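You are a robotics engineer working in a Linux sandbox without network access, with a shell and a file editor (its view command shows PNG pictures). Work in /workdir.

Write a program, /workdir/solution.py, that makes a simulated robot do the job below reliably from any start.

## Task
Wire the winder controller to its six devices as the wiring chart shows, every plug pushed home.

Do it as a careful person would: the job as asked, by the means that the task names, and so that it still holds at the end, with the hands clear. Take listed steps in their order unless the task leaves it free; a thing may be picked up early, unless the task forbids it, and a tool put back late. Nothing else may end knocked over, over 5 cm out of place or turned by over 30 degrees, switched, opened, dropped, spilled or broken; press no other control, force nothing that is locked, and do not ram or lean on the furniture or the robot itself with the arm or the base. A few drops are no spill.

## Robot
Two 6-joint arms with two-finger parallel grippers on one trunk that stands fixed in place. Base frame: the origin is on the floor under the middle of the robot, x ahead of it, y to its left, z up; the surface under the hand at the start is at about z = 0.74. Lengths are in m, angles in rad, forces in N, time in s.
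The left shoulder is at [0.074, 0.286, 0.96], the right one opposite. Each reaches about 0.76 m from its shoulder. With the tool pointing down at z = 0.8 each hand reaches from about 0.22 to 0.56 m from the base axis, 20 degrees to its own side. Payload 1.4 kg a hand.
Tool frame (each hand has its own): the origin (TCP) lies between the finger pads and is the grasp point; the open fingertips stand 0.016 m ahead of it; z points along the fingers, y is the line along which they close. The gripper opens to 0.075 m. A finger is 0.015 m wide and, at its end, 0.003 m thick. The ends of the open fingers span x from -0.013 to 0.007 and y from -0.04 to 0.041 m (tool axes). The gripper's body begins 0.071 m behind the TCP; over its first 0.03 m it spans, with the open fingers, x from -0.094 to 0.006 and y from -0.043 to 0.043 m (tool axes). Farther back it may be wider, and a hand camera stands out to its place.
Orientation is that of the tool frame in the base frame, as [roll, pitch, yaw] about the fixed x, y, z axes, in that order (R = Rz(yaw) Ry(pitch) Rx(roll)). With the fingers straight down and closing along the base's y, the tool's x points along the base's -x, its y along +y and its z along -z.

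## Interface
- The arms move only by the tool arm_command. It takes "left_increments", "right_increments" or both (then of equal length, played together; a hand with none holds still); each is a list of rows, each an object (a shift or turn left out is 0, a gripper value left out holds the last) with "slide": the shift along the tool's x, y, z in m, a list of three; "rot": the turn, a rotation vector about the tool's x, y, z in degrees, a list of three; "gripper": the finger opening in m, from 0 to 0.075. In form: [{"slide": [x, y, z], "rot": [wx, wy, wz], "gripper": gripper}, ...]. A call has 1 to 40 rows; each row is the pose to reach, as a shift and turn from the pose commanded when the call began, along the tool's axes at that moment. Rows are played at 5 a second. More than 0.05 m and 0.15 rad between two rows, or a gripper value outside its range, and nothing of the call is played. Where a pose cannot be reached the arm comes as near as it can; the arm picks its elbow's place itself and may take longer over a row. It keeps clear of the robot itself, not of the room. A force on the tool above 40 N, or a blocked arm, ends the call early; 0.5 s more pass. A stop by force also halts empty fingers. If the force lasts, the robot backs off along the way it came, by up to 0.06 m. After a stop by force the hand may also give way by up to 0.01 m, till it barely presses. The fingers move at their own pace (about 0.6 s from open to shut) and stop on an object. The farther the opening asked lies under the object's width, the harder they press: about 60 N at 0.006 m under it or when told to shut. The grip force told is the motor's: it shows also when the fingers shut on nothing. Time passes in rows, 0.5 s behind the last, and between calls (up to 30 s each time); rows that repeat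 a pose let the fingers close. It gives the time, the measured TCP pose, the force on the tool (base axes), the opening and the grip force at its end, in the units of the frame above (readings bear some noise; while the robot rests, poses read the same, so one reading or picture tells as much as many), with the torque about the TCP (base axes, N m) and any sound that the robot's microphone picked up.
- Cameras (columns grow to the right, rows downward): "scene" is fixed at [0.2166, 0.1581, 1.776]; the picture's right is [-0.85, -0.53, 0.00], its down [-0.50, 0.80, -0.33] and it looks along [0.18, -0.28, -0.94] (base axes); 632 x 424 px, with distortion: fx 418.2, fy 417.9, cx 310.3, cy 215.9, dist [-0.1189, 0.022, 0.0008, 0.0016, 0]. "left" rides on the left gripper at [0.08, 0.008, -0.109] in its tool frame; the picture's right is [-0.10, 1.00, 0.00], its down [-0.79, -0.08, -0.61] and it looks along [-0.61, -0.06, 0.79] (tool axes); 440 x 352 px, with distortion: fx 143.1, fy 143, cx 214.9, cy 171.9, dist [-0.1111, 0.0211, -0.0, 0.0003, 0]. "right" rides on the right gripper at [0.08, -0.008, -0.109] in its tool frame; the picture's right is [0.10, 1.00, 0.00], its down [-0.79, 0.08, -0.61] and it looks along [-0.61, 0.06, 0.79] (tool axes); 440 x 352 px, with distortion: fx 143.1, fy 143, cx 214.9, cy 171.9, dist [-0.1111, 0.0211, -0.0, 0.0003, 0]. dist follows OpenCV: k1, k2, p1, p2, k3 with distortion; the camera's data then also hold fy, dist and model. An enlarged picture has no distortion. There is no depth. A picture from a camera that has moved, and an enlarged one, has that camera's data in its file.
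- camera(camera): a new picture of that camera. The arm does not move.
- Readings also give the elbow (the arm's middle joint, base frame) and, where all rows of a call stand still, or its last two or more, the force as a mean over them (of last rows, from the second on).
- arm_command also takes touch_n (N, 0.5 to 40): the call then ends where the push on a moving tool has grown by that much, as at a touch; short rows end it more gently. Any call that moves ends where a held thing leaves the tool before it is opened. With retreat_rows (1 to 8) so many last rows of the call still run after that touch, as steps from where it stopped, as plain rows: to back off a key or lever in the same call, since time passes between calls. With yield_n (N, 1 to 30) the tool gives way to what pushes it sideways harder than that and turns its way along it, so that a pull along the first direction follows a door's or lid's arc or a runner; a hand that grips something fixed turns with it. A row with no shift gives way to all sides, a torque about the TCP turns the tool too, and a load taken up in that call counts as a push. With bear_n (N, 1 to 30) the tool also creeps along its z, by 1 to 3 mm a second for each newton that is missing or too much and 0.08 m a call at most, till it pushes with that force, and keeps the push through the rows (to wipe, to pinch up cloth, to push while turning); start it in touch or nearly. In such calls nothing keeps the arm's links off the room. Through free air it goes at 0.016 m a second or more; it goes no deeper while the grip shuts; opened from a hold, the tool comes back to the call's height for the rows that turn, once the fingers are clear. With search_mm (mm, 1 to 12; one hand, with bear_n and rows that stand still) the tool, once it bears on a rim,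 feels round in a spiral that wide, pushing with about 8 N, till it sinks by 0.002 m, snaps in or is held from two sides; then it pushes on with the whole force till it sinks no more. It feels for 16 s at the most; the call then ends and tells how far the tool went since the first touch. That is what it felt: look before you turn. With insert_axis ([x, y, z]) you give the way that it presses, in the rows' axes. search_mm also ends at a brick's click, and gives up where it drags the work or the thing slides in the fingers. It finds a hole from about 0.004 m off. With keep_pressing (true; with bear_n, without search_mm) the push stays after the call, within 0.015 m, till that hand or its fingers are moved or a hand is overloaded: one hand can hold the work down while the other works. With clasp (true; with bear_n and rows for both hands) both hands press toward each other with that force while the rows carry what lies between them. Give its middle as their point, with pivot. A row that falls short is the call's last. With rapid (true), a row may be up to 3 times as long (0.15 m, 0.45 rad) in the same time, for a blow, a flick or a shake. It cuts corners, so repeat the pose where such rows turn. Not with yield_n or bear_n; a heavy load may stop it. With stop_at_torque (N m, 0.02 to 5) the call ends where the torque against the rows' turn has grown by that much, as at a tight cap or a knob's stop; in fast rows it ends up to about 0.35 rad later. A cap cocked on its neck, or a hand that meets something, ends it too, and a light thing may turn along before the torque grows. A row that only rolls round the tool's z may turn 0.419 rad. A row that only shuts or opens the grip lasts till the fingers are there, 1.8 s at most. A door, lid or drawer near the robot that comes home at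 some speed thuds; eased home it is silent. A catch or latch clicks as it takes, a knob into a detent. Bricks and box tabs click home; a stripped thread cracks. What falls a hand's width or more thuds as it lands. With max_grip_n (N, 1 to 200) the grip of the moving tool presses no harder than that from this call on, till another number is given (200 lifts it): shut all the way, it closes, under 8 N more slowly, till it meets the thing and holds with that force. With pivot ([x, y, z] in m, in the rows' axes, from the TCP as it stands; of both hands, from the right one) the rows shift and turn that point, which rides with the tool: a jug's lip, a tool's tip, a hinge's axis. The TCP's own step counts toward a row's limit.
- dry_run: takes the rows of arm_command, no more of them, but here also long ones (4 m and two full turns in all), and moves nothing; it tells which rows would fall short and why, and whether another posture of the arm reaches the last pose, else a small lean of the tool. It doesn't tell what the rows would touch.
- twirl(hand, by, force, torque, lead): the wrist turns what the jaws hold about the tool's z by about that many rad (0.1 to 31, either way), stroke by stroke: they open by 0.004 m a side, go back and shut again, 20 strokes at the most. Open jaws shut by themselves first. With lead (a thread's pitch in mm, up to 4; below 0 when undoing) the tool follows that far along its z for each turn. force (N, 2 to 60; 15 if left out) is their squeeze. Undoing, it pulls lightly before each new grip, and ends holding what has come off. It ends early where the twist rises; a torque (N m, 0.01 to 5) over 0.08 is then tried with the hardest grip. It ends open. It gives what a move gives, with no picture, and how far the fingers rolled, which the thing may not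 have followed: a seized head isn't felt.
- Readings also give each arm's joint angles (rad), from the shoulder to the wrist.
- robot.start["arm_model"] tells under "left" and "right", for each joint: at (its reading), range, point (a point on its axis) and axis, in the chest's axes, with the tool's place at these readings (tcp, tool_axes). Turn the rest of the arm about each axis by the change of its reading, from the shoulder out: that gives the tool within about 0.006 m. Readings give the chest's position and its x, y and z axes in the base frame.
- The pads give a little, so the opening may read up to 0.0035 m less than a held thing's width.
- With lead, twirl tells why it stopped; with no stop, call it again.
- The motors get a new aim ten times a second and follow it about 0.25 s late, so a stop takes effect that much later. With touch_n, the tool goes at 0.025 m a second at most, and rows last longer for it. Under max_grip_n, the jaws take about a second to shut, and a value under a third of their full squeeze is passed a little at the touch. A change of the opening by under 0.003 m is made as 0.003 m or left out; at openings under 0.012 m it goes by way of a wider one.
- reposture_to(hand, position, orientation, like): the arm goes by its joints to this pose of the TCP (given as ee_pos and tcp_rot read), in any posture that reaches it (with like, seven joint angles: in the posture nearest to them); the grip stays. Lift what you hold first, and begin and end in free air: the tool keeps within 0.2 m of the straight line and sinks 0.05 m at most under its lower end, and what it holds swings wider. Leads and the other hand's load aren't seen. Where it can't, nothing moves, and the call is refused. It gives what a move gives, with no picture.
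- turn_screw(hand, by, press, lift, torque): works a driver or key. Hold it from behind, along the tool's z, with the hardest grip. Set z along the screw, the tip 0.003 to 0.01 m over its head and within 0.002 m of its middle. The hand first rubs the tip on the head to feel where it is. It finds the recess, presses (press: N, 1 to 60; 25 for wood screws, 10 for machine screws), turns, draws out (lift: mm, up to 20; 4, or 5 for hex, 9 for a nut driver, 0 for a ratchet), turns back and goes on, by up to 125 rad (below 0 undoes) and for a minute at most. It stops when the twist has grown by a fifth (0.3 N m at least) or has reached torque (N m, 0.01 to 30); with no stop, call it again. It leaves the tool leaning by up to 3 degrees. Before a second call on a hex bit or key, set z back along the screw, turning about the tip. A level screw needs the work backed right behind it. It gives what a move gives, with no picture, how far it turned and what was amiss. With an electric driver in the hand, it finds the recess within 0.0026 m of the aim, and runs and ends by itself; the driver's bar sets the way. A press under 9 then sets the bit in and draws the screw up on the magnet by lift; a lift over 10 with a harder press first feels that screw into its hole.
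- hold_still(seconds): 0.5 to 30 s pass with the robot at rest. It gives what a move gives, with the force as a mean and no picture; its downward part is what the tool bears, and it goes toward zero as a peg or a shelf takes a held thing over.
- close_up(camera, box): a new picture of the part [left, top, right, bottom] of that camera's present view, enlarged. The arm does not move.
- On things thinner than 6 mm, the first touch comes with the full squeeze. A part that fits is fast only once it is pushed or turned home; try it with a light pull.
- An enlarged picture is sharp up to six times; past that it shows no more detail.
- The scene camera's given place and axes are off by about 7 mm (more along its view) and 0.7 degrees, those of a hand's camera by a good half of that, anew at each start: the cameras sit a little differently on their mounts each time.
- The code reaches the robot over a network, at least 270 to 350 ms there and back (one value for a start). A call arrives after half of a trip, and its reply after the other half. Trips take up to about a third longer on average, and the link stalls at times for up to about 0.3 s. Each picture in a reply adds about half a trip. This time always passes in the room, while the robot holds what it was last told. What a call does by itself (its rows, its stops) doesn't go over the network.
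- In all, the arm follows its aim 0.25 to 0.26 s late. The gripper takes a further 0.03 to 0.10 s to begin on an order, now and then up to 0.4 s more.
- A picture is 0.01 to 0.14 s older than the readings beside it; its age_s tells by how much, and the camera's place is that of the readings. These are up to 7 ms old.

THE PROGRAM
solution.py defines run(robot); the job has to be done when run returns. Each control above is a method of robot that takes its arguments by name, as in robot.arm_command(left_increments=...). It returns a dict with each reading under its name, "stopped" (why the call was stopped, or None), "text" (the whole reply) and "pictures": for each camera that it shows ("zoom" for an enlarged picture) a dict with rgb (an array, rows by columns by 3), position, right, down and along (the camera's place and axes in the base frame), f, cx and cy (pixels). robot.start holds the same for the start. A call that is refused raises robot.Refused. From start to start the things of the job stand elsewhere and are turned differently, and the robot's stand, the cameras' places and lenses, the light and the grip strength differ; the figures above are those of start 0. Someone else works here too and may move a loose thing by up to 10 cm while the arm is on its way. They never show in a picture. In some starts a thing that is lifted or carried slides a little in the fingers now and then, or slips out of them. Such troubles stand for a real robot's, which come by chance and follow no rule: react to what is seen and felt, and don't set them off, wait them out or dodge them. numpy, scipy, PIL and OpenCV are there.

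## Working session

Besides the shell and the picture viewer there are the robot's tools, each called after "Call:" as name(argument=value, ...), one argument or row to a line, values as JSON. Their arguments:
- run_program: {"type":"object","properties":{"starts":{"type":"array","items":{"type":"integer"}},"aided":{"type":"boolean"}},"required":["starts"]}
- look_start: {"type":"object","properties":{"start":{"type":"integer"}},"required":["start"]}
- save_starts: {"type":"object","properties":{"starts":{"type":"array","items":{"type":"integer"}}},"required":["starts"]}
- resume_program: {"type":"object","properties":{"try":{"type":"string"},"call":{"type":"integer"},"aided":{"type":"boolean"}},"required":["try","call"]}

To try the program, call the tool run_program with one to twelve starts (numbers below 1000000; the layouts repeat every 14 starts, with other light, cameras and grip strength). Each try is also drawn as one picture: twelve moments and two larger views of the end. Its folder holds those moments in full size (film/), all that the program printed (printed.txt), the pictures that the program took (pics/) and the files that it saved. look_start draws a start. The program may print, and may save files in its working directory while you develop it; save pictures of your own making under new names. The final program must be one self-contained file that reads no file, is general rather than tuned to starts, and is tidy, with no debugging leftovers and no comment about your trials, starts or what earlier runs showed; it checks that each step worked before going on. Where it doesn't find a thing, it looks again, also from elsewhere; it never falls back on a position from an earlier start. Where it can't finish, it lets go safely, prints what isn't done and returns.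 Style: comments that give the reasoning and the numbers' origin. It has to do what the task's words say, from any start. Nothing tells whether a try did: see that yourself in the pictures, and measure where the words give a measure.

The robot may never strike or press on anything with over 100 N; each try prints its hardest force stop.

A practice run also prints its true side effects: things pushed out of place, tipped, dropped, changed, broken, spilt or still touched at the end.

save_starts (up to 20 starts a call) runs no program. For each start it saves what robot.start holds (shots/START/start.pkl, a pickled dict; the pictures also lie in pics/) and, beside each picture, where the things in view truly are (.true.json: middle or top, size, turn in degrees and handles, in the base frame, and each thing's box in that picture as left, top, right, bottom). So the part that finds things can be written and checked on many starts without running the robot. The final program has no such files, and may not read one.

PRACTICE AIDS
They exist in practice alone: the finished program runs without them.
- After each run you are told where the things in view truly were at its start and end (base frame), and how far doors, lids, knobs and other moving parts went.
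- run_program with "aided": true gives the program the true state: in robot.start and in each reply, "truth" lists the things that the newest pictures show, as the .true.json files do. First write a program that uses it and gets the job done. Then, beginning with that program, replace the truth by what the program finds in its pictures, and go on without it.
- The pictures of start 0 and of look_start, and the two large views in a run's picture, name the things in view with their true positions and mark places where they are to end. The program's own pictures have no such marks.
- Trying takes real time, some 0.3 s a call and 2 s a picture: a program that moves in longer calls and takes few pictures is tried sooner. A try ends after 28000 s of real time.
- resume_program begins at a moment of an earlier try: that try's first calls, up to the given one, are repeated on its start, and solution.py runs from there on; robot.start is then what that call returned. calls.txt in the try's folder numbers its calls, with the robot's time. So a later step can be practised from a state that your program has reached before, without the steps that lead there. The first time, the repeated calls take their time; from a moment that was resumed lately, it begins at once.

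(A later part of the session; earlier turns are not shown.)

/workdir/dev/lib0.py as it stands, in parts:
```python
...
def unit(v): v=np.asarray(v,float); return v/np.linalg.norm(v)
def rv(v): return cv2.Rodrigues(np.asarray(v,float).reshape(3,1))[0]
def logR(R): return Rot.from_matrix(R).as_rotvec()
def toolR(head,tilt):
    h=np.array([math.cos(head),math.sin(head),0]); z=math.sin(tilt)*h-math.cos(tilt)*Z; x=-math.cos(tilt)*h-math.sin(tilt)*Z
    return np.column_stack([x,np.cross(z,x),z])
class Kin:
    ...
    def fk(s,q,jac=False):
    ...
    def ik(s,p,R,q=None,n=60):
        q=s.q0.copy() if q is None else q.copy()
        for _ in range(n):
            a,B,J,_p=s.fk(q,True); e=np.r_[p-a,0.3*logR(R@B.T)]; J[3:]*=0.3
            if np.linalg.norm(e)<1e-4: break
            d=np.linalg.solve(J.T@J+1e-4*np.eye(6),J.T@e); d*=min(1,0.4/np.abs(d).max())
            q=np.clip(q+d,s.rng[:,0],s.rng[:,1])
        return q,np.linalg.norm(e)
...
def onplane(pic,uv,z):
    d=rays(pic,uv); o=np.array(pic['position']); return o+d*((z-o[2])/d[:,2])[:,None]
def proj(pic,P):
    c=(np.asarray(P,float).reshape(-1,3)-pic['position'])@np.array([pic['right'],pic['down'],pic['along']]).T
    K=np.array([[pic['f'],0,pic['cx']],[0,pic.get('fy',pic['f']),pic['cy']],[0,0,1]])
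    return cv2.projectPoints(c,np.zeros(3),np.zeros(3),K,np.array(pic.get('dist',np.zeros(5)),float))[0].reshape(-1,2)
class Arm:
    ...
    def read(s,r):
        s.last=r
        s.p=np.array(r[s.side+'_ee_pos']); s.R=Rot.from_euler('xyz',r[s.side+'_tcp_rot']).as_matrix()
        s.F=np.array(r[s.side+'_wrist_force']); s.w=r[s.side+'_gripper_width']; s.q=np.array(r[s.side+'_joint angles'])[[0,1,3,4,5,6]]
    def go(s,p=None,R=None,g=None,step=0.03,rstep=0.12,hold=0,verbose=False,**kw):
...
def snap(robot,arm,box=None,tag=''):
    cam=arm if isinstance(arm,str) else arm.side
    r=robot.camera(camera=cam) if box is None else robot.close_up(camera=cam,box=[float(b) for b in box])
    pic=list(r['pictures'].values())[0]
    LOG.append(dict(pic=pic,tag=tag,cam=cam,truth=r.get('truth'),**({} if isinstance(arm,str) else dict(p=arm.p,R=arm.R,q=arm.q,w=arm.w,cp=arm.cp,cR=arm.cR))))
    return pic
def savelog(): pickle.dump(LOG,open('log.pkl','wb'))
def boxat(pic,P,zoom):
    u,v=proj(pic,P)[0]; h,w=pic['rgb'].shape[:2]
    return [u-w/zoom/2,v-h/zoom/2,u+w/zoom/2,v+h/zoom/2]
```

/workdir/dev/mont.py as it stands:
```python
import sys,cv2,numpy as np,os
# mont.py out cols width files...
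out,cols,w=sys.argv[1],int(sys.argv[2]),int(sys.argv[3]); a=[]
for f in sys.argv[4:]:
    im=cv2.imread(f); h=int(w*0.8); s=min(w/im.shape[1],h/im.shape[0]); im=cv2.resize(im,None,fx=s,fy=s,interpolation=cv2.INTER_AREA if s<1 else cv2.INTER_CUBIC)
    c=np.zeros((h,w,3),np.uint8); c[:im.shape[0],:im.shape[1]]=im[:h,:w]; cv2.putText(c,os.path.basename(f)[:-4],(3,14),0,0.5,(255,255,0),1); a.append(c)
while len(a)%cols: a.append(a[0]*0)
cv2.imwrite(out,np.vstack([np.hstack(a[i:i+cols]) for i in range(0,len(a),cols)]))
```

```bash
cd /workdir; cat > dev/t4.py <<'E'
import sys; sys.path.insert(0,'dev')
from rings0 import *
for run in ('004_start0','004_start3'):
  L=pickle.load(open(f'runs/{run}/log.pkl','rb')); st=pickle.load(open(f'runs/{run}/start.pkl','rb'))
  K={s:Kin(st,s) for s in ('left','right')}; prev={s:K[s].q0 for s in K}
  for i,l in enumerate(L):
    if 'dist' not in l['pic']: continue
    k=K[l['cam']]; p,R=k.fk(l['q']); qc,e=k.ik(l['cp'],l['cR'],l['q']); qm,e=k.ik(l['p'],l['R'],l['q'])
    print(l['cam'][0],'fk err',((p-l['p'])*1000).round(1),np.degrees(logR(R@l['R'].T)).round(1),'q-qc mrad',((qm-qc)*1000).round(0),'dir',np.sign(qc-prev[l['cam']]).astype(int)); prev[l['cam']]=qc
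E
python3 dev/t4.py; python3 dev/mont.py v/a.png 2 700 runs/004_start0/pics/091_zoom.png runs/004_start0/film/11*.png runs/004_start3/pics/091_zoom.png runs/004_start3/film/11*.png
```

```text
r fk err [-0.2 -0.1 -0.6] [-0.1  0.   0. ] q-qc mrad [ -1. -28.  33. -20.  -4.  -6.] dir [ 1  1 -1 -1  1  1]
r fk err [-0.1 -0.2  0.2] [ 0.  -0.1  0.1] q-qc mrad [-2. 13.  5. -5. -4.  7.] dir [ 1 -1  1 -1  1 -1]
r fk err [ 0.1 -0.4  0.2] [ 0.1 -0.1 -0. ] q-qc mrad [ -2. -11.  14.   7.  -8.  -8.] dir [ 1  1 -1 -1  1  1]
r fk err [ 0.5 -0.5  0.7] [-0.  -0.1 -0.1] q-qc mrad [ 5.  6. -6.  6.  2.  6.] dir [-1 -1  1 -1 -1 -1]
r fk err [ 0.6 -0.5  0.4] [ 0.  -0.1 -0.1] q-qc mrad [ 3. 15. -4.  2.  3.  2.] dir [-1 -1  1  1 -1 -1]
r fk err [-0.2 -0.3 -0.3] [0. 0. 0.] q-qc mrad [  5. -10.   8.  -6.   5.   4.] dir [-1  1 -1  1 -1 -1]
r fk err [-0.5 -0.  -0.3] [-0.   0.   0.1] q-qc mrad [-2. 15. -9.  6. -2. -4.] dir [ 1 -1  1 -1  1  1]
r fk err [-0.2 -0.5  0. ] [ 0.   0.  -0.1] q-qc mrad [ 3. -8.  7. -6.  5. -7.] dir [-1  1 -1  1 -1  1]
r fk err [-0.4  0.   0.1] [ 0.   0.1 -0.1] q-qc mrad [ -6. -14. -13.  11. -10. -13.] dir [ 1  1  1 -1  1  1]
r fk err [ 0.2 -0.6 -0.1] [-0.  -0.  -0.1] q-qc mrad [ -4. -14.   9.   4. -12.  -9.] dir [ 1  1 -1 -1  1  1]
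r fk err [ 0.2 -0.1 -0.1] [ 0.  -0.  -0.1] q-qc mrad [  3. -25.  28. -18.   9.   9.] dir [-1  1 -1  1 -1 -1]
r fk err [ 0.2 -0.2 -0.1] [ 0.  -0.1  0. ] q-qc mrad [ 6.  8. -9. 11. 11. 11.] dir [-1 -1  1 -1 -1 -1]
r fk err [ 0.1 -0.5 -0.1] [-0.  -0.  -0.1] q-qc mrad [ -2. -11.  12.  -7.   3.  10.] dir [ 1  1 -1  1 -1 -1]
r fk err [-0.2 -0.2  0.3] [-0.   0.1  0. ] q-qc mrad [-4. -8.  4.  3.  5.  4.] dir [ 1  1  1 -1 -1 -1]
l fk err [-0.5 -0.9 -0.2] [-0.   0.1 -0.2] q-qc mrad [ -2. -21.  24. -15.  -2.  -1.] dir [-1  1 -1 -1 -1 -1]
l fk err [ 0.3 -0.3  0.4] [-0. -0. -0.] q-qc mrad [ -9.  -6. -13.  11. -12.  -9.] dir [ 1  1  1 -1  1  1]
l fk err [ 0.2 -0.3  0.4] [ 0.   0.  -0.1] q-qc mrad [-4. -8. -1.  9. -8.  6.] dir [-1  1 -1 -1  1 -1]
l fk err [-0.2 -0.2 -0. ] [ 0.1  0.1 -0.1] q-qc mrad [  1.  21.   7. -11.   5.  -6.] dir [-1 -1 -1  1 -1  1]
l fk err [ 0.1 -0.7  0.1] [-0.  -0.  -0.1] q-qc mrad [  5.  18. -12.  12.   5.  -3.] dir [-1 -1  1  1 -1  1]
l fk err [ 0.   0.3 -0.4] [ 0.   0.1 -0. ] q-qc mrad [ -1. -11.  13.  -3.  -5.  -2.] dir [ 1  1 -1  1  1  1]
l fk err [-0.1 -0.1 -0.3] [-0.   0.1 -0.1] q-qc mrad [  3. -23.  35. -21.  -6.   6.] dir [-1  1 -1  1  1 -1]
l fk err [ 0.4 -0.3  0.4] [ 0.  -0.1 -0. ] q-qc mrad [ -6.  18. -17.  12.   7.  -6.] dir [ 1 -1  1 -1 -1  1]
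l fk err [ 0.2 -0.3  0. ] [0. 0. 0.] q-qc mrad [-5. -7.  7. -6.  7.  9.] dir [ 1  1 -1  1 -1 -1]
l fk err [ 0.1 -0.2  0.3] [-0. -0. -0.] q-qc mrad [  4.   7.   3. -12.   7.  11.] dir [-1 -1  1 -1 -1 -1]
r fk err [-0.3 -0.2  0.1] [ 0.1 -0.  -0. ] q-qc mrad [ 7. -3. -6. -2.  8.  5.] dir [-1  1 -1  1 -1 -1]
r fk err [-0.1  0.   0.2] [ 0.1 -0.  -0. ] q-qc mrad [  2.  14. -13.  11.  -7.   5.] dir [ 1 -1  1 -1  1 -1]
r fk err [-0.2 -0.2  0.4] [ 0.1 -0.1  0. ] q-qc mrad [ -0. -11.   7.  16.  -3.  -6.] dir [ 1  1 -1 -1  1  1]
r fk err [-0.4  0.3  0.1] [ 0.1 -0.1 -0. ] q-qc mrad [116. -62. -18. 140. -76.  50.] dir [-1 -1  1 -1 -1 -1]
r fk err [-0.3  0.2  0.4] [ 0.  -0.   0.1] q-qc mrad [ -0. -10.   4.  19. -33.  10.] dir [-1 -1  1  1 -1 -1]
r fk err [-0.3 -0.2 -0.3] [-0.1  0.  -0. ] q-qc mrad [  6. -14.  15.  -9.   3.   2.] dir [-1  1 -1  1 -1 -1]
r fk err [ 0.  -0.1  0.4] [ 0. -0.  0.] q-qc mrad [ -2.  15.  -6.   6.  -6. -10.] dir [ 1 -1  1 -1  1  1]
r fk err [-0.3 -0.1  0.4] [-0.  -0.1 -0.1] q-qc mrad [  7. -10.   7.  -8.   7.  -9.] dir [-1  1 -1  1 -1  1]
r fk err [ 0.  -0.2  0.3] [ 0.  -0.1 -0.1] q-qc mrad [ -3. -14. -12.  13.  -8.  -9.] dir [ 1  1  1 -1  1  1]
r fk err [-0.1 -0.   0.2] [0. 0. 0.] q-qc mrad [ 30. -93.  -9. 148. -20. -31.] dir [ 1  1 -1 -1  1  1]
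r fk err [-0.5 -0.2  0.2] [ 0.  -0.  -0.1] q-qc mrad [  4. -10.   9.  42.   9. -17.] dir [-1  1 -1  1 -1 -1]
r fk err [ 0.1 -0.1  0.1] [-0.1 -0.  -0.1] q-qc mrad [ 24.   3. -12.  23.  11.  28.] dir [-1 -1  1 -1 -1 -1]
r fk err [-0.6 -0.3  0.3] [-0.1  0.1  0. ] q-qc mrad [ -4. -16.  21. -15.   5.  11.] dir [ 1  1 -1  1 -1 -1]
r fk err [-0.3  0.1  0.7] [ 0.  -0.   0.1] q-qc mrad [ -3. -11.  16.   5.   9.   6.] dir [ 1  1  1 -1 -1 -1]
l fk err [ 0.  -0.1  0.1] [-0. -0. -0.] q-qc mrad [-2. -6. -6.  0. -7. -4.] dir [-1  1 -1 -1  1 -1]
l fk err [-0.4  0.1 -0.3] [-0.1  0.1 -0. ] q-qc mrad [ -6. -22.  11.  -4.  -8.  -5.] dir [ 1  1  1 -1  1  1]
l fk err [-0.  -0.2  0.1] [ 0. -0. -0.] q-qc mrad [   8. -113.   17.  172.  -28.  -12.] dir [-1  1 -1 -1  1 -1]
l fk err [ 0.2 -0.4  0.5] [-0.1  0.   0.1] q-qc mrad [ 5. 20.  3. -4.  9. -8.] dir [-1 -1 -1  1 -1  1]
l fk err [-0.2 -0.8  0.5] [-0.  -0.  -0.1] q-qc mrad [ 5. 13. -3.  3.  6. -7.] dir [-1 -1  1  1 -1  1]
l fk err [ 0.1 -0.4  0. ] [-0.1 -0.1 -0.1] q-qc mrad [ -6. -17.  12.  -2. -10. -10.] dir [ 1  1 -1  1  1  1]
l fk err [0.3 0.3 0.7] [-0.  -0.1  0.1] q-qc mrad [  4. -18.  18. -12.  -7.   4.] dir [-1  1 -1  1  1 -1]
l fk err [ 0.1 -0.5  0.3] [-0.  -0.1 -0. ] q-qc mrad [-1. 10. -7. 12.  6. -3.] dir [ 1 -1  1 -1 -1  1]
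l fk err [ 0.2  0.4 -0.3] [0.  0.  0.1] q-qc mrad [ -1. -12.   8.  -4.  12.   8.] dir [ 1  1 -1  1 -1 -1]
l fk err [ 0.3 -0.3  0.2] [ 0.1 -0.1 -0. ] q-qc mrad [ 3.  3.  7. -1. 10.  3.] dir [-1 -1  1 -1 -1 -1][ WARN:0@0.033] global loadsave.cpp:275 findDecoder imread_('runs/004_start3/pics/091_zoom.png'): can't open/read file: check file path/integrity
Traceback (most recent call last):
  File "/workdir/dev/mont.py", line 5, in <module>
    im=cv2.imread(f); h=int(w*0.8); s=min(w/im.shape[1],h/im.shape[0]); im=cv2.resize(im,None,fx=s,fy=s,interpolation=cv2.INTER_AREA if s<1 else cv2.INTER_CUBIC)
                                            ^^^^^^^^
AttributeError: 'NoneType' object has no attribute 'shape'
```

View /workdir/v/a.png

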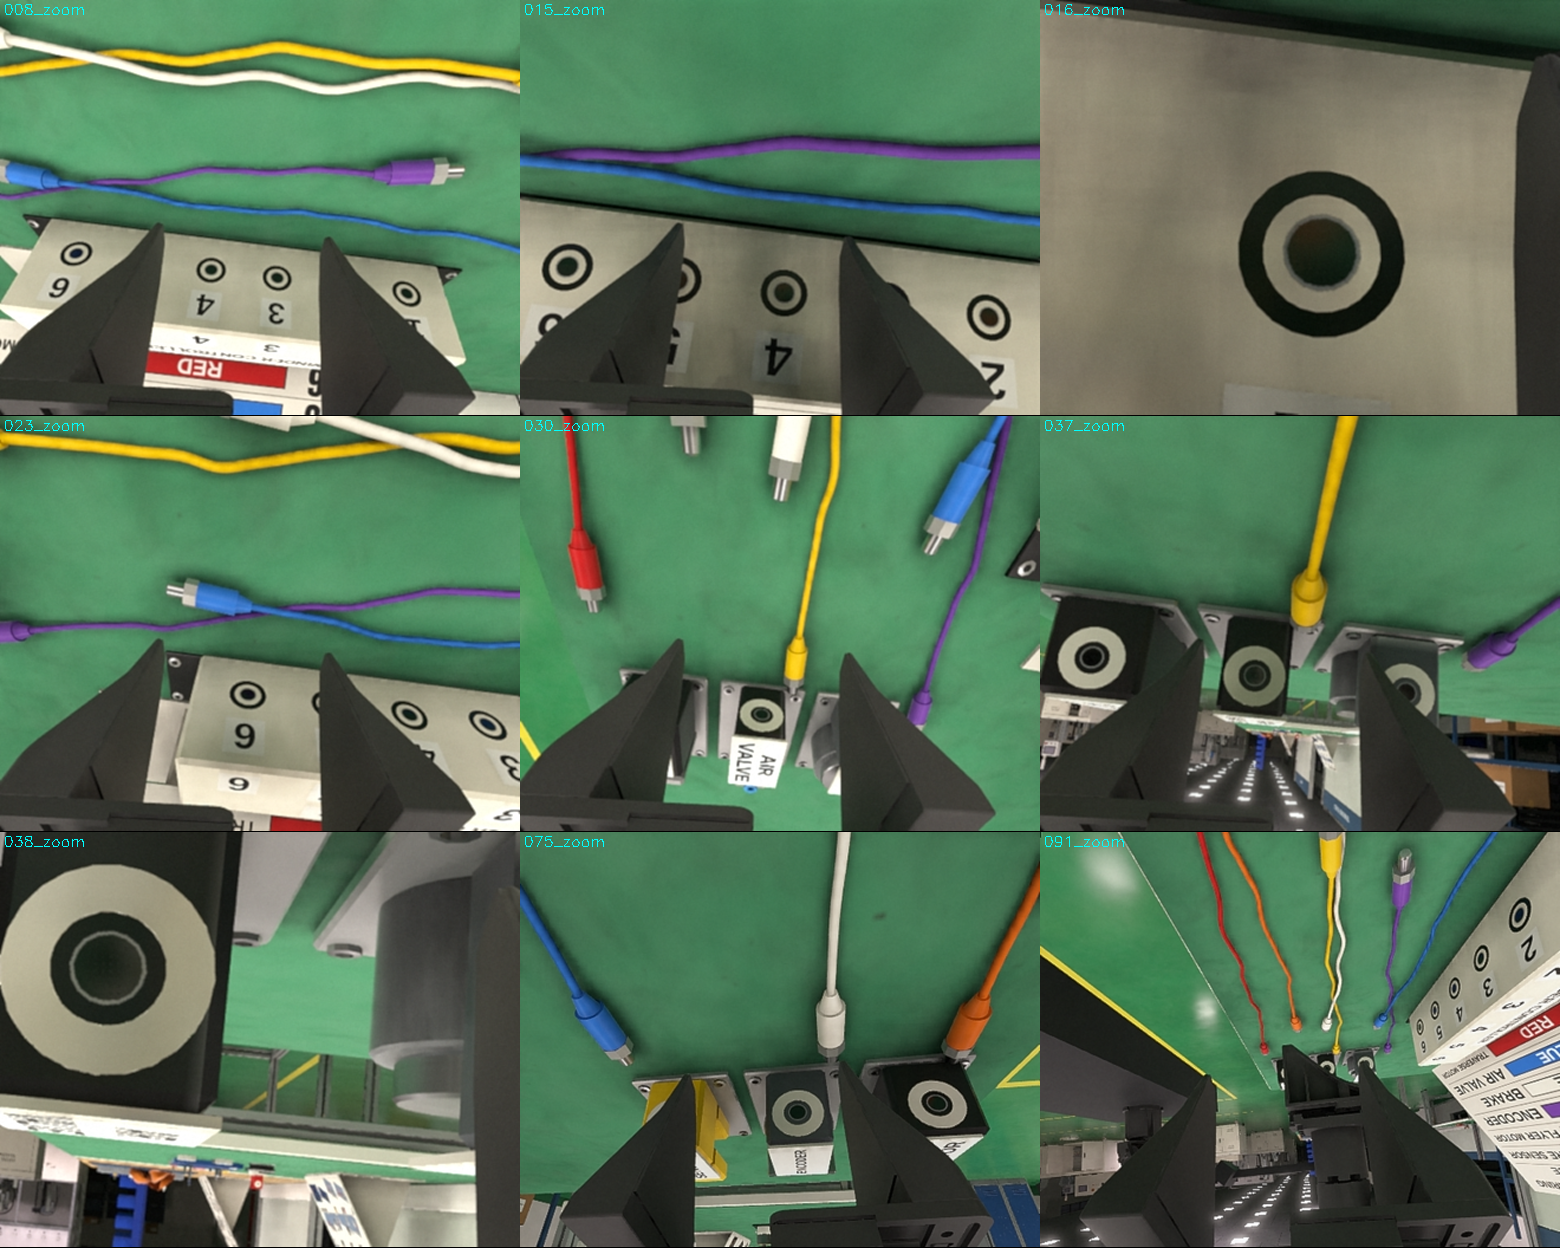

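```bash
cd /workdir; cat >> dev/lib0.py <<'E'
def settle(a,K,p,R,n=3,tol=0.0008):
    # plain integral correction on the readings
    for i in range(n):
        e=p-a.p; w=logR(R@a.R.T)
        if np.linalg.norm(e)<tol: break
        a.go(a.cp+e,rv(w)@a.cR)
E
cat > solution.py <<'E'
import sys,os
sys.path.insert(0,'/workdir/dev')
from lib0 import *
rad=np.radians
def run(robot):
    L=Arm(robot,'left'); A=Arm(robot,'right'); K=Kin(robot.start,'right')
    pickle.dump(robot.start,open('start.pkl','wb'))
    L.go([0.25,0.45,1.0],step=0.045)
    for g in (0.075,0.05,0.03,0.015,0.0):
        A.go(g=g); snap(robot,A,[160,110,270,198],'fingers')
    R=toolR(rad(-92),rad(20))
    A.go([0.292,-0.345,0.80],R,g=0.04)
    snap(robot,A,[165,100,275,188],'hover')
    A.go([0.290,-0.345,0.775],R); settle(A,K,A.cp.copy(),R,2)
    snap(robot,A,[165,110,275,198],'hover')
    A.go([0.290,-0.345,0.74],R,touch_n=5,step=0.005)
    snap(robot,A,[165,110,275,198],'down')
    A.cp=A.p.copy(); A.cR=A.R.copy()
    A.go(g=0.0)
    snap(robot,A,[180,130,260,194],'grip')
    A.go(A.cp+[0,0,0.05])
    snap(robot,A,[180,130,260,194],'lift')
    A.go([0.42,-0.25,0.9],toolR(rad(0),rad(20)))
    snap(robot,A,[180,130,260,194],'lift')
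    s=snap(robot,'scene')
    y=unit(np.array([0.45,-0.2,0.95])-s['position']); z=unit(np.array([1,0,0.])-y*y[0]); 
    for sg in (1,-1):
        R2=np.column_stack([np.cross(sg*y,z),sg*y,z]); q,e=K.ik(np.array([0.5,-0.2,0.92]),R2,A.q); print(q,e)
        if e<1e-3: break
    A.go([0.45,-0.2,0.95]); A.go([0.5,-0.2,0.92],R2)
    snap(robot,'scene',boxat(s,A.p-0.06*z,4),'side'); snap(robot,'scene',boxat(s,A.p,8),'side'); snap(robot,A,[180,130,260,194],'lift'); snap(robot,'scene')
    savelog()
E
```

```text
(no output)
```

Call:
run_program(
  starts=[0],
  aided=true,
)

```text
start 0: the program ran to its end; ended at 38 s after 32 calls; force stops 0; side effects: cw red lead b is still touched; picture: runs/005_start0/film.png
truly, at the start (base frame, m): orange lead middle [0.342, -0.021, 0.743]; orange plug middle [0.319, 0.212, 0.748], turned 5.0 degrees; orange plug middle [0.364, -0.254, 0.748], turned -174.0 degrees; purple lead middle [0.52, -0.221, 0.743]; purple plug middle [0.467, 0.007, 0.748], turned 13.0 degrees; purple plug middle [0.573, -0.448, 0.748], turned -167.0 degrees; yellow lead middle [0.425, -0.181, 0.743]; yellow plug middle [0.401, 0.052, 0.748], turned 6.0 degrees; yellow plug middle [0.448, -0.413, 0.748], turned -175.0 degrees; red lead middle [0.302, -0.123, 0.743]; red plug middle [0.311, 0.111, 0.748], turned -2.0 degrees; red plug middle [0.292, -0.357, 0.748], turned 178.0 degrees; blue lead middle [0.527, -0.051, 0.743]; blue plug middle [0.537, 0.183, 0.748], turned -3.0 degrees; blue plug middle [0.516, -0.284, 0.749], turned 175.0 degrees; white lead middle [0.416, -0.035, 0.744]
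truly, at the end (base frame, m): orange lead middle [0.342, -0.021, 0.743]; orange plug middle [0.319, 0.212, 0.748], turned 5.0 degrees; orange plug middle [0.364, -0.254, 0.748], turned -174.0 degrees; purple lead middle [0.52, -0.221, 0.743]; purple plug middle [0.467, 0.007, 0.748], turned 13.0 degrees; purple plug middle [0.573, -0.448, 0.748], turned -167.0 degrees; yellow lead middle [0.425, -0.181, 0.743]; yellow plug middle [0.401, 0.052, 0.748], turned 6.0 degrees; yellow plug middle [0.448, -0.413, 0.748], turned -175.0 degrees; red lead middle [0.385, -0.079, 0.797]; red plug middle [0.304, 0.099, 0.748], turned -7.0 degrees; red plug middle [0.514, -0.204, 0.925], turned -80.0 degrees; blue lead middle [0.527, -0.051, 0.743]; blue plug middle [0.537, 0.183, 0.748], turned -3.0 degrees; blue plug middle [0.516, -0.284, 0.749], turned 175.0 degrees; white lead middle [0.416, -0.035, 0.744]
.345  0.8  ] err [3.3 2.  3.4] rerr [ 0.27 -0.58  0.84] F [-0.2  1.1  2.9] w 0.04 None real 5.5
right t 16.6 n 1 cmd [ 0.29  -0.345  0.775] err [2.2 0.9 3.3] rerr [ 0.27 -0.58  0.61] F [-1.2  1.9  2.3] w 0.04 None real 1.9
right t 17.6 n 1 cmd [ 0.2878 -0.3459  0.7717] err [1.5 1.5 2.8] rerr [ 0.28 -0.49  0.59] F [0.3 0.  1.7] w 0.04 None real 2.2
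right t 18.7 n 1 cmd [ 0.2885 -0.3465  0.7722] err [0.3 2.3 1.6] rerr [ 0.29 -0.19  0.48] F [-1.3  0.2  1.1] w 0.04 None real 1.7
right t 21.2 n 7 cmd [ 0.29  -0.345  0.74 ] err [ 2.6 -0.1 17.6] rerr [-0.01 -0.35  0.02] F [0.1 0.7 0.5] w 0.04 stopped in row 6 (right hand): the force on the tool changed by as much as was asked; the commanded pose now lies on the row's line, as far along as the tool got real 3.9
time: 21.2
left_ee_pos: [0.2473, 0.4497, 1.0005]
left_tcp_rot: [3.136, 0.007, 3.14]
left_wrist_force: [0.3, 0.3, -0.2]
left_torque: [0.02, 0.01, 0.03]
left_gripper_width: 0.0751
left_gripper_force: 0.1
left_joint angles: [-0.574, 0.009, 0.0, 1.737, 1.389, 1.571, -0.576]
left_elbow: [0.0792, 0.312, 1.2239]
right_ee_pos: [0.2926, -0.3451, 0.7576]
right_tcp_rot: [3.135, 0.349, 1.534]
right_wrist_force: [0.1, 0.7, 0.5]
right_torque: [-0.02, 0.01, -0.02]
right_gripper_width: 0.04
right_gripper_force: 0.3
right_joint angles: [-0.127, 0.279, 0.0, 2.522, 0.3, 1.918, 1.471]
right_elbow: [0.1519, -0.3118, 1.214]
right joints allow a turn about the tool's z of: [0.524, -3.84]
chest position: [0.0, -0.0002, 0.9601]
chest axes: [[1.0, 0.0, 0.0], [0.0, 1.0, 0.0], [0.0, 0.0, 1.0]]
stopped in row 6 (right hand): the force on the tool changed by as much as was asked; the commanded pose now lies on the row's line, as far along as the tool got []
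right t 23.2 n 1 cmd [ 0.2926 -0.3451  0.7576] err [0.1 0.2 0. ] rerr [0.   0.   0.11] F [-0.2  0.1  0.7] w 0.0151 None real 4.5
right t 25.1 n 2 cmd [ 0.2926 -0.3451  0.8076] err [-3.9  1.5 -3.8] rerr [0.14 0.92 0.18] F [ 0.4 -0.7 -2.5] w 0.0149 None real 5.0
right t 29.3 n 14 cmd [ 0.42 -0.25  0.9 ] err [-1.4 -2.  -0.4] rerr [-0.14 -0.4  -0.66] F [-1.5 -0.9 -1. ] w 0.0149 None real 21.9
[ 0.4205  0.9956  2.7373 -1.5359  1.8833 -2.0595] 0.32343492189612977
[ 0.1539  0.7738  2.8111 -1.5359  1.6202  1.1379] 0.2736810879841235
right t 31.8 n 3 cmd [ 0.45 -0.2   0.95] err [-0.1  0.   1.2] rerr [ 0.3  -0.28  0.32] F [-5.8 -2.7 -2.1] w 0.0149 None real 6.7
right t 35.3 n 15 cmd [ 0.5  -0.2   0.92] err [-5.9 -0.7  9. ] rerr [-11.65  12.01   4.93] F [-0.5 -0.2  2.9] w 0.0149 None real 18.7
```

```bash
cd /workdir; python3 dev/mont.py v/a.png 3 520 $(ls runs/005_start0/pics/*zoom.png | sed -n '1p;5p;6p;8p;9p;10p;12p;13p;14p')
```

```text
(no output)
```

View /workdir/v/a.png

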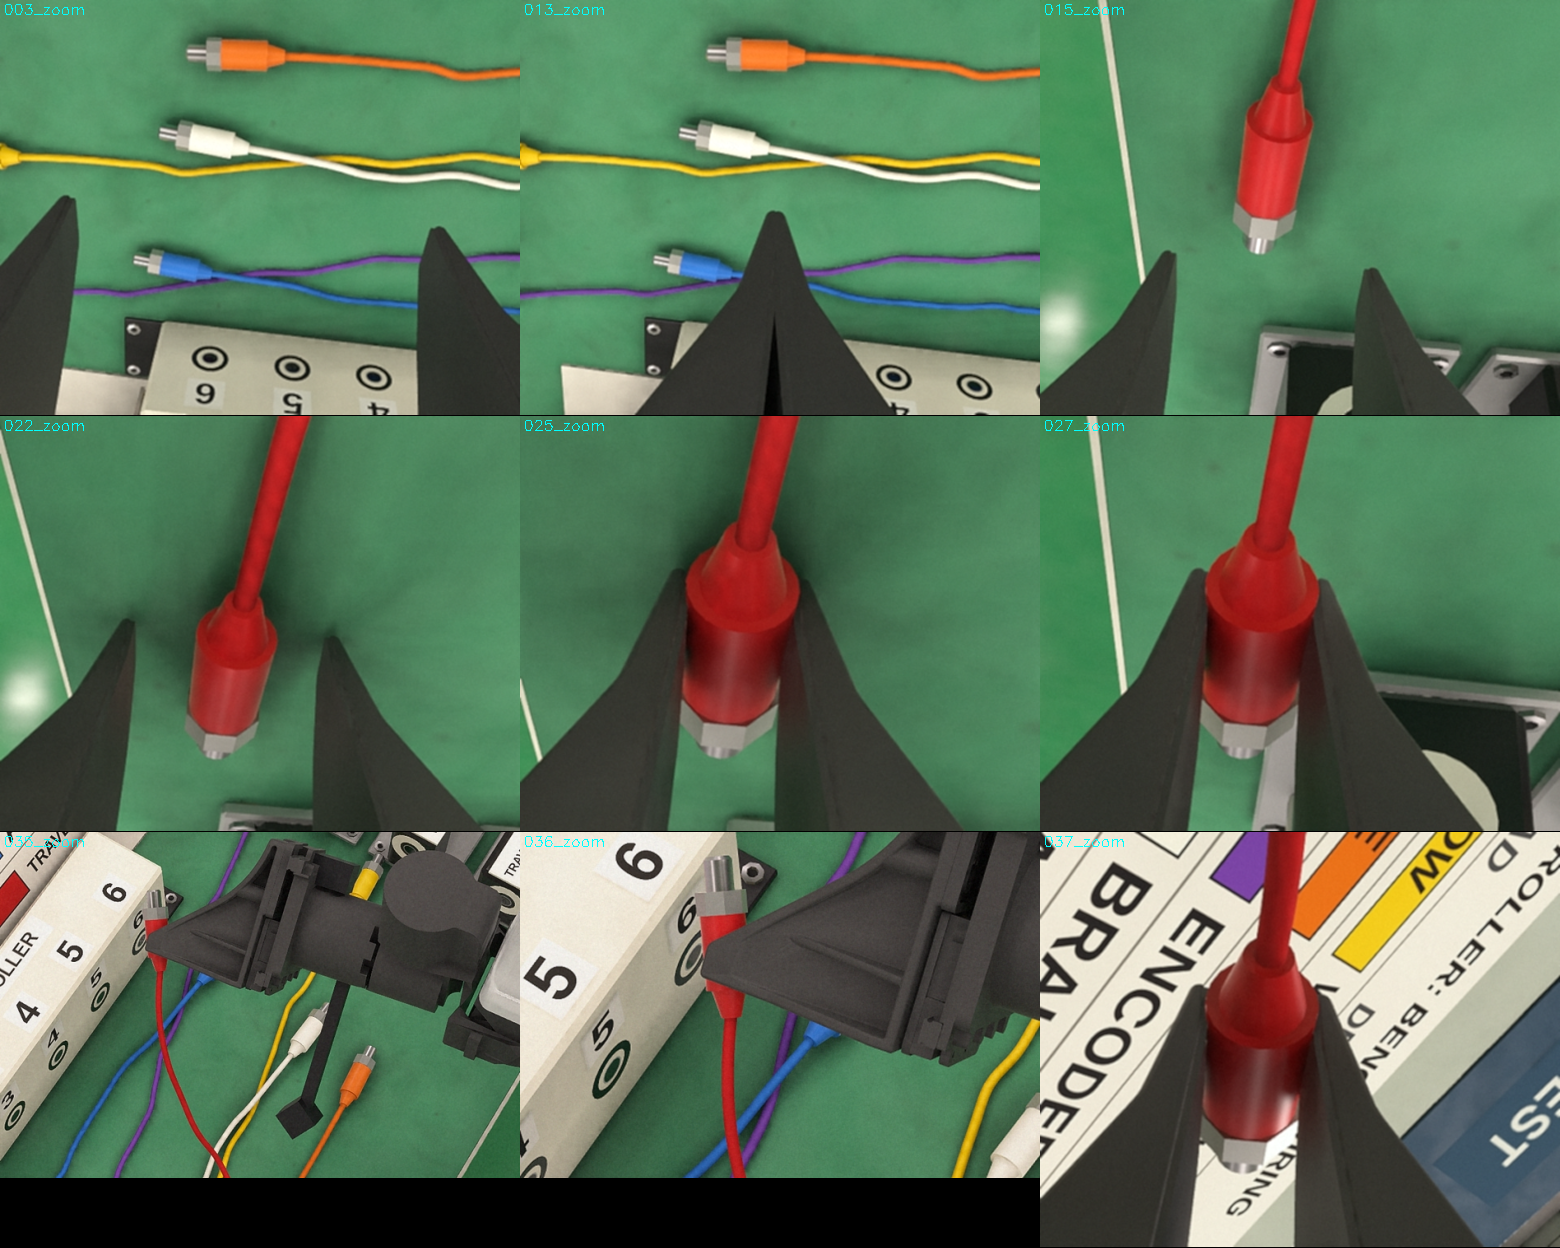

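```bash
cd /workdir; cat > dev/t5.py <<'E'
import sys; sys.path.insert(0,'dev')
from rings0 import *
L=pickle.load(open('runs/005_start0/log.pkl','rb'))
ls=[l for l in L if l['tag']=='side']; a=[l for l in L if l['tag']=='lift'][-1]
p,R=a['p'],a['R']; print(p,R, R.T@unit(p-ls[0]['pic']['position']))
ims=[]
for l in ls:
    s=0.00025; X,Zz=np.meshgrid(np.arange(-0.12,0.11,s),np.arange(-0.2,0.04,s))
    P=p+X[...,None]*R[:,0]+Zz[...,None]*R[:,2]
    uv=proj(l['pic'],P).reshape(*X.shape,2).astype(np.float32)
    im=cv2.remap(l['pic']['rgb'][:,:,::-1],uv,None,cv2.INTER_CUBIC); im=(255*(im/255.)**0.6).astype(np.uint8)
    for v in range(-120,110,10):
        c=int((v/1000+0.12)/s); im[::4,c]=(0,255,255); cv2.putText(im,str(v),(c,12),0,0.33,(255,0,0))
    for v in range(-200,40,10):
        c=int((v/1000+0.2)/s); im[c,::4]=(0,255,255); cv2.putText(im,str(v),(2,c),0,0.33,(255,0,0))
    ims.append(im)
cv2.imwrite('v/a.png',ims[0])
# plug on the table, from the 8x scene zoom
import json
z=json.load(open('runs/002_start0/pics/004_zoom.json')); rgb=cv2.imread('runs/002_start0/pics/004_zoom.png')
e=onplane(z,[[828-632,697-421],[945-632,542-421]],0.7485); d=unit(e[0]-e[1]); v=unit(e.mean(0)-z['position']); n=unit(np.cross(d,v)); print(e,d,v@d)
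s=0.00007; A,B=np.meshgrid(np.arange(-0.04,0.04,s),np.arange(-0.015,0.015,s)); P=e.mean(0)+A[...,None]*d+B[...,None]*n
im=cv2.remap(rgb,proj(z,P).reshape(*A.shape,2).astype(np.float32),None,cv2.INTER_CUBIC)
for v in range(-40,40,2):
    c=int((v/1000+0.04)/s); im[::5,c]=(0,255,255); cv2.putText(im,str(v),(c,12),0,0.33,(255,255,255))
for v in range(-14,15,2):
    c=int((v/1000+0.015)/s); im[c,::5]=(0,255,255); cv2.putText(im,str(v),(2,c),0,0.33,(255,255,255))
cv2.imwrite('v/b.png',im)
E
python3 dev/t5.py
```

```text
[ 0.4941 -0.2007  0.929 ] [[-0.1758 -0.1097  0.9783]
 [ 0.8121  0.5455  0.2071]
 [-0.5564  0.8309 -0.0068]] [ 0.1364 -0.9679  0.2112]
[[0.5505 0.2036 0.7485]
 [0.5488 0.148  0.7485]] [0.0308 0.9995 0.    ] 0.025873821273336182
```

View /workdir/v/a.png

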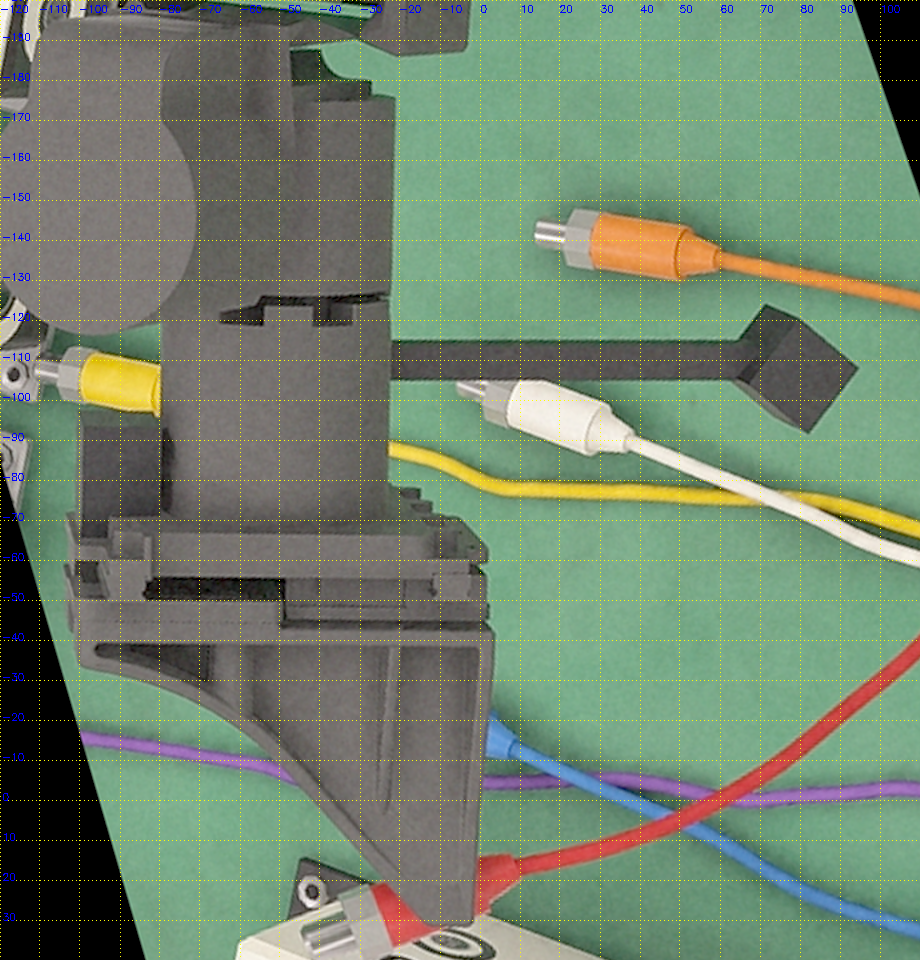

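View /workdir/v/b.png

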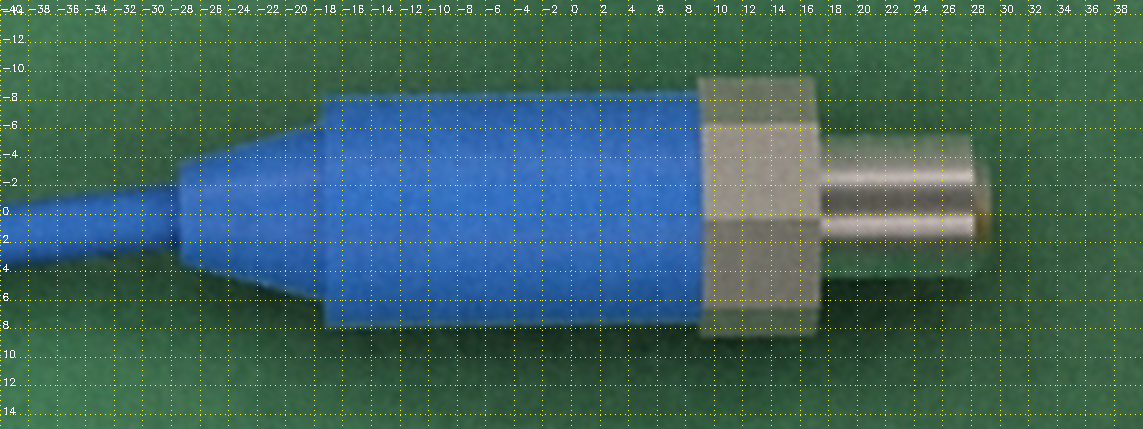

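```bash
cd /workdir; cat > solution.py <<'E'
import sys,os
sys.path.insert(0,'/workdir/dev')
from lib0 import *
rad=np.radians
def run(robot):
    A=Arm(robot,'right'); K=Kin(robot.start,'right'); D=[]
    pickle.dump(robot.start,open('start.pkl','wb'))
    L=Arm(robot,'left'); L.go([0.25,0.45,1.0],step=0.045)
    print(robot.dry_run(right_increments=[dict(slide=[0,0,0.01])]))
    print(robot.dry_run(right_increments=[dict(slide=[-0.9,0,0.01])]))
    for p,R in (([0.45,-0.15,0.83],toolR(0,rad(30))),([0.35,-0.3,0.83],toolR(rad(-90),rad(25)))):
        A.go(p,R,g=0.015); q,_=K.ik(A.cp,A.cR,A.q)
        sg=np.array([1,1,-1,1,1,1])
        for d in [0]+[5]*9+[-5]*12+[2]*4+[20]+[2]*6+[-40,40,-40,0,0]:
            q=q+d*0.001*sg; A.go(*K.fk(q)); D.append((q.copy(),A.q.copy(),A.p.copy(),A.R.copy(),A.F.copy(),A.last['right_torque']))
        r=robot.hold_still(seconds=5); A.read(r); D.append((q.copy(),A.q.copy(),A.p.copy(),A.R.copy(),A.F.copy(),A.last['right_torque']))
    pickle.dump(D,open('id.pkl','wb'))
E
```

```text
(no output)
```

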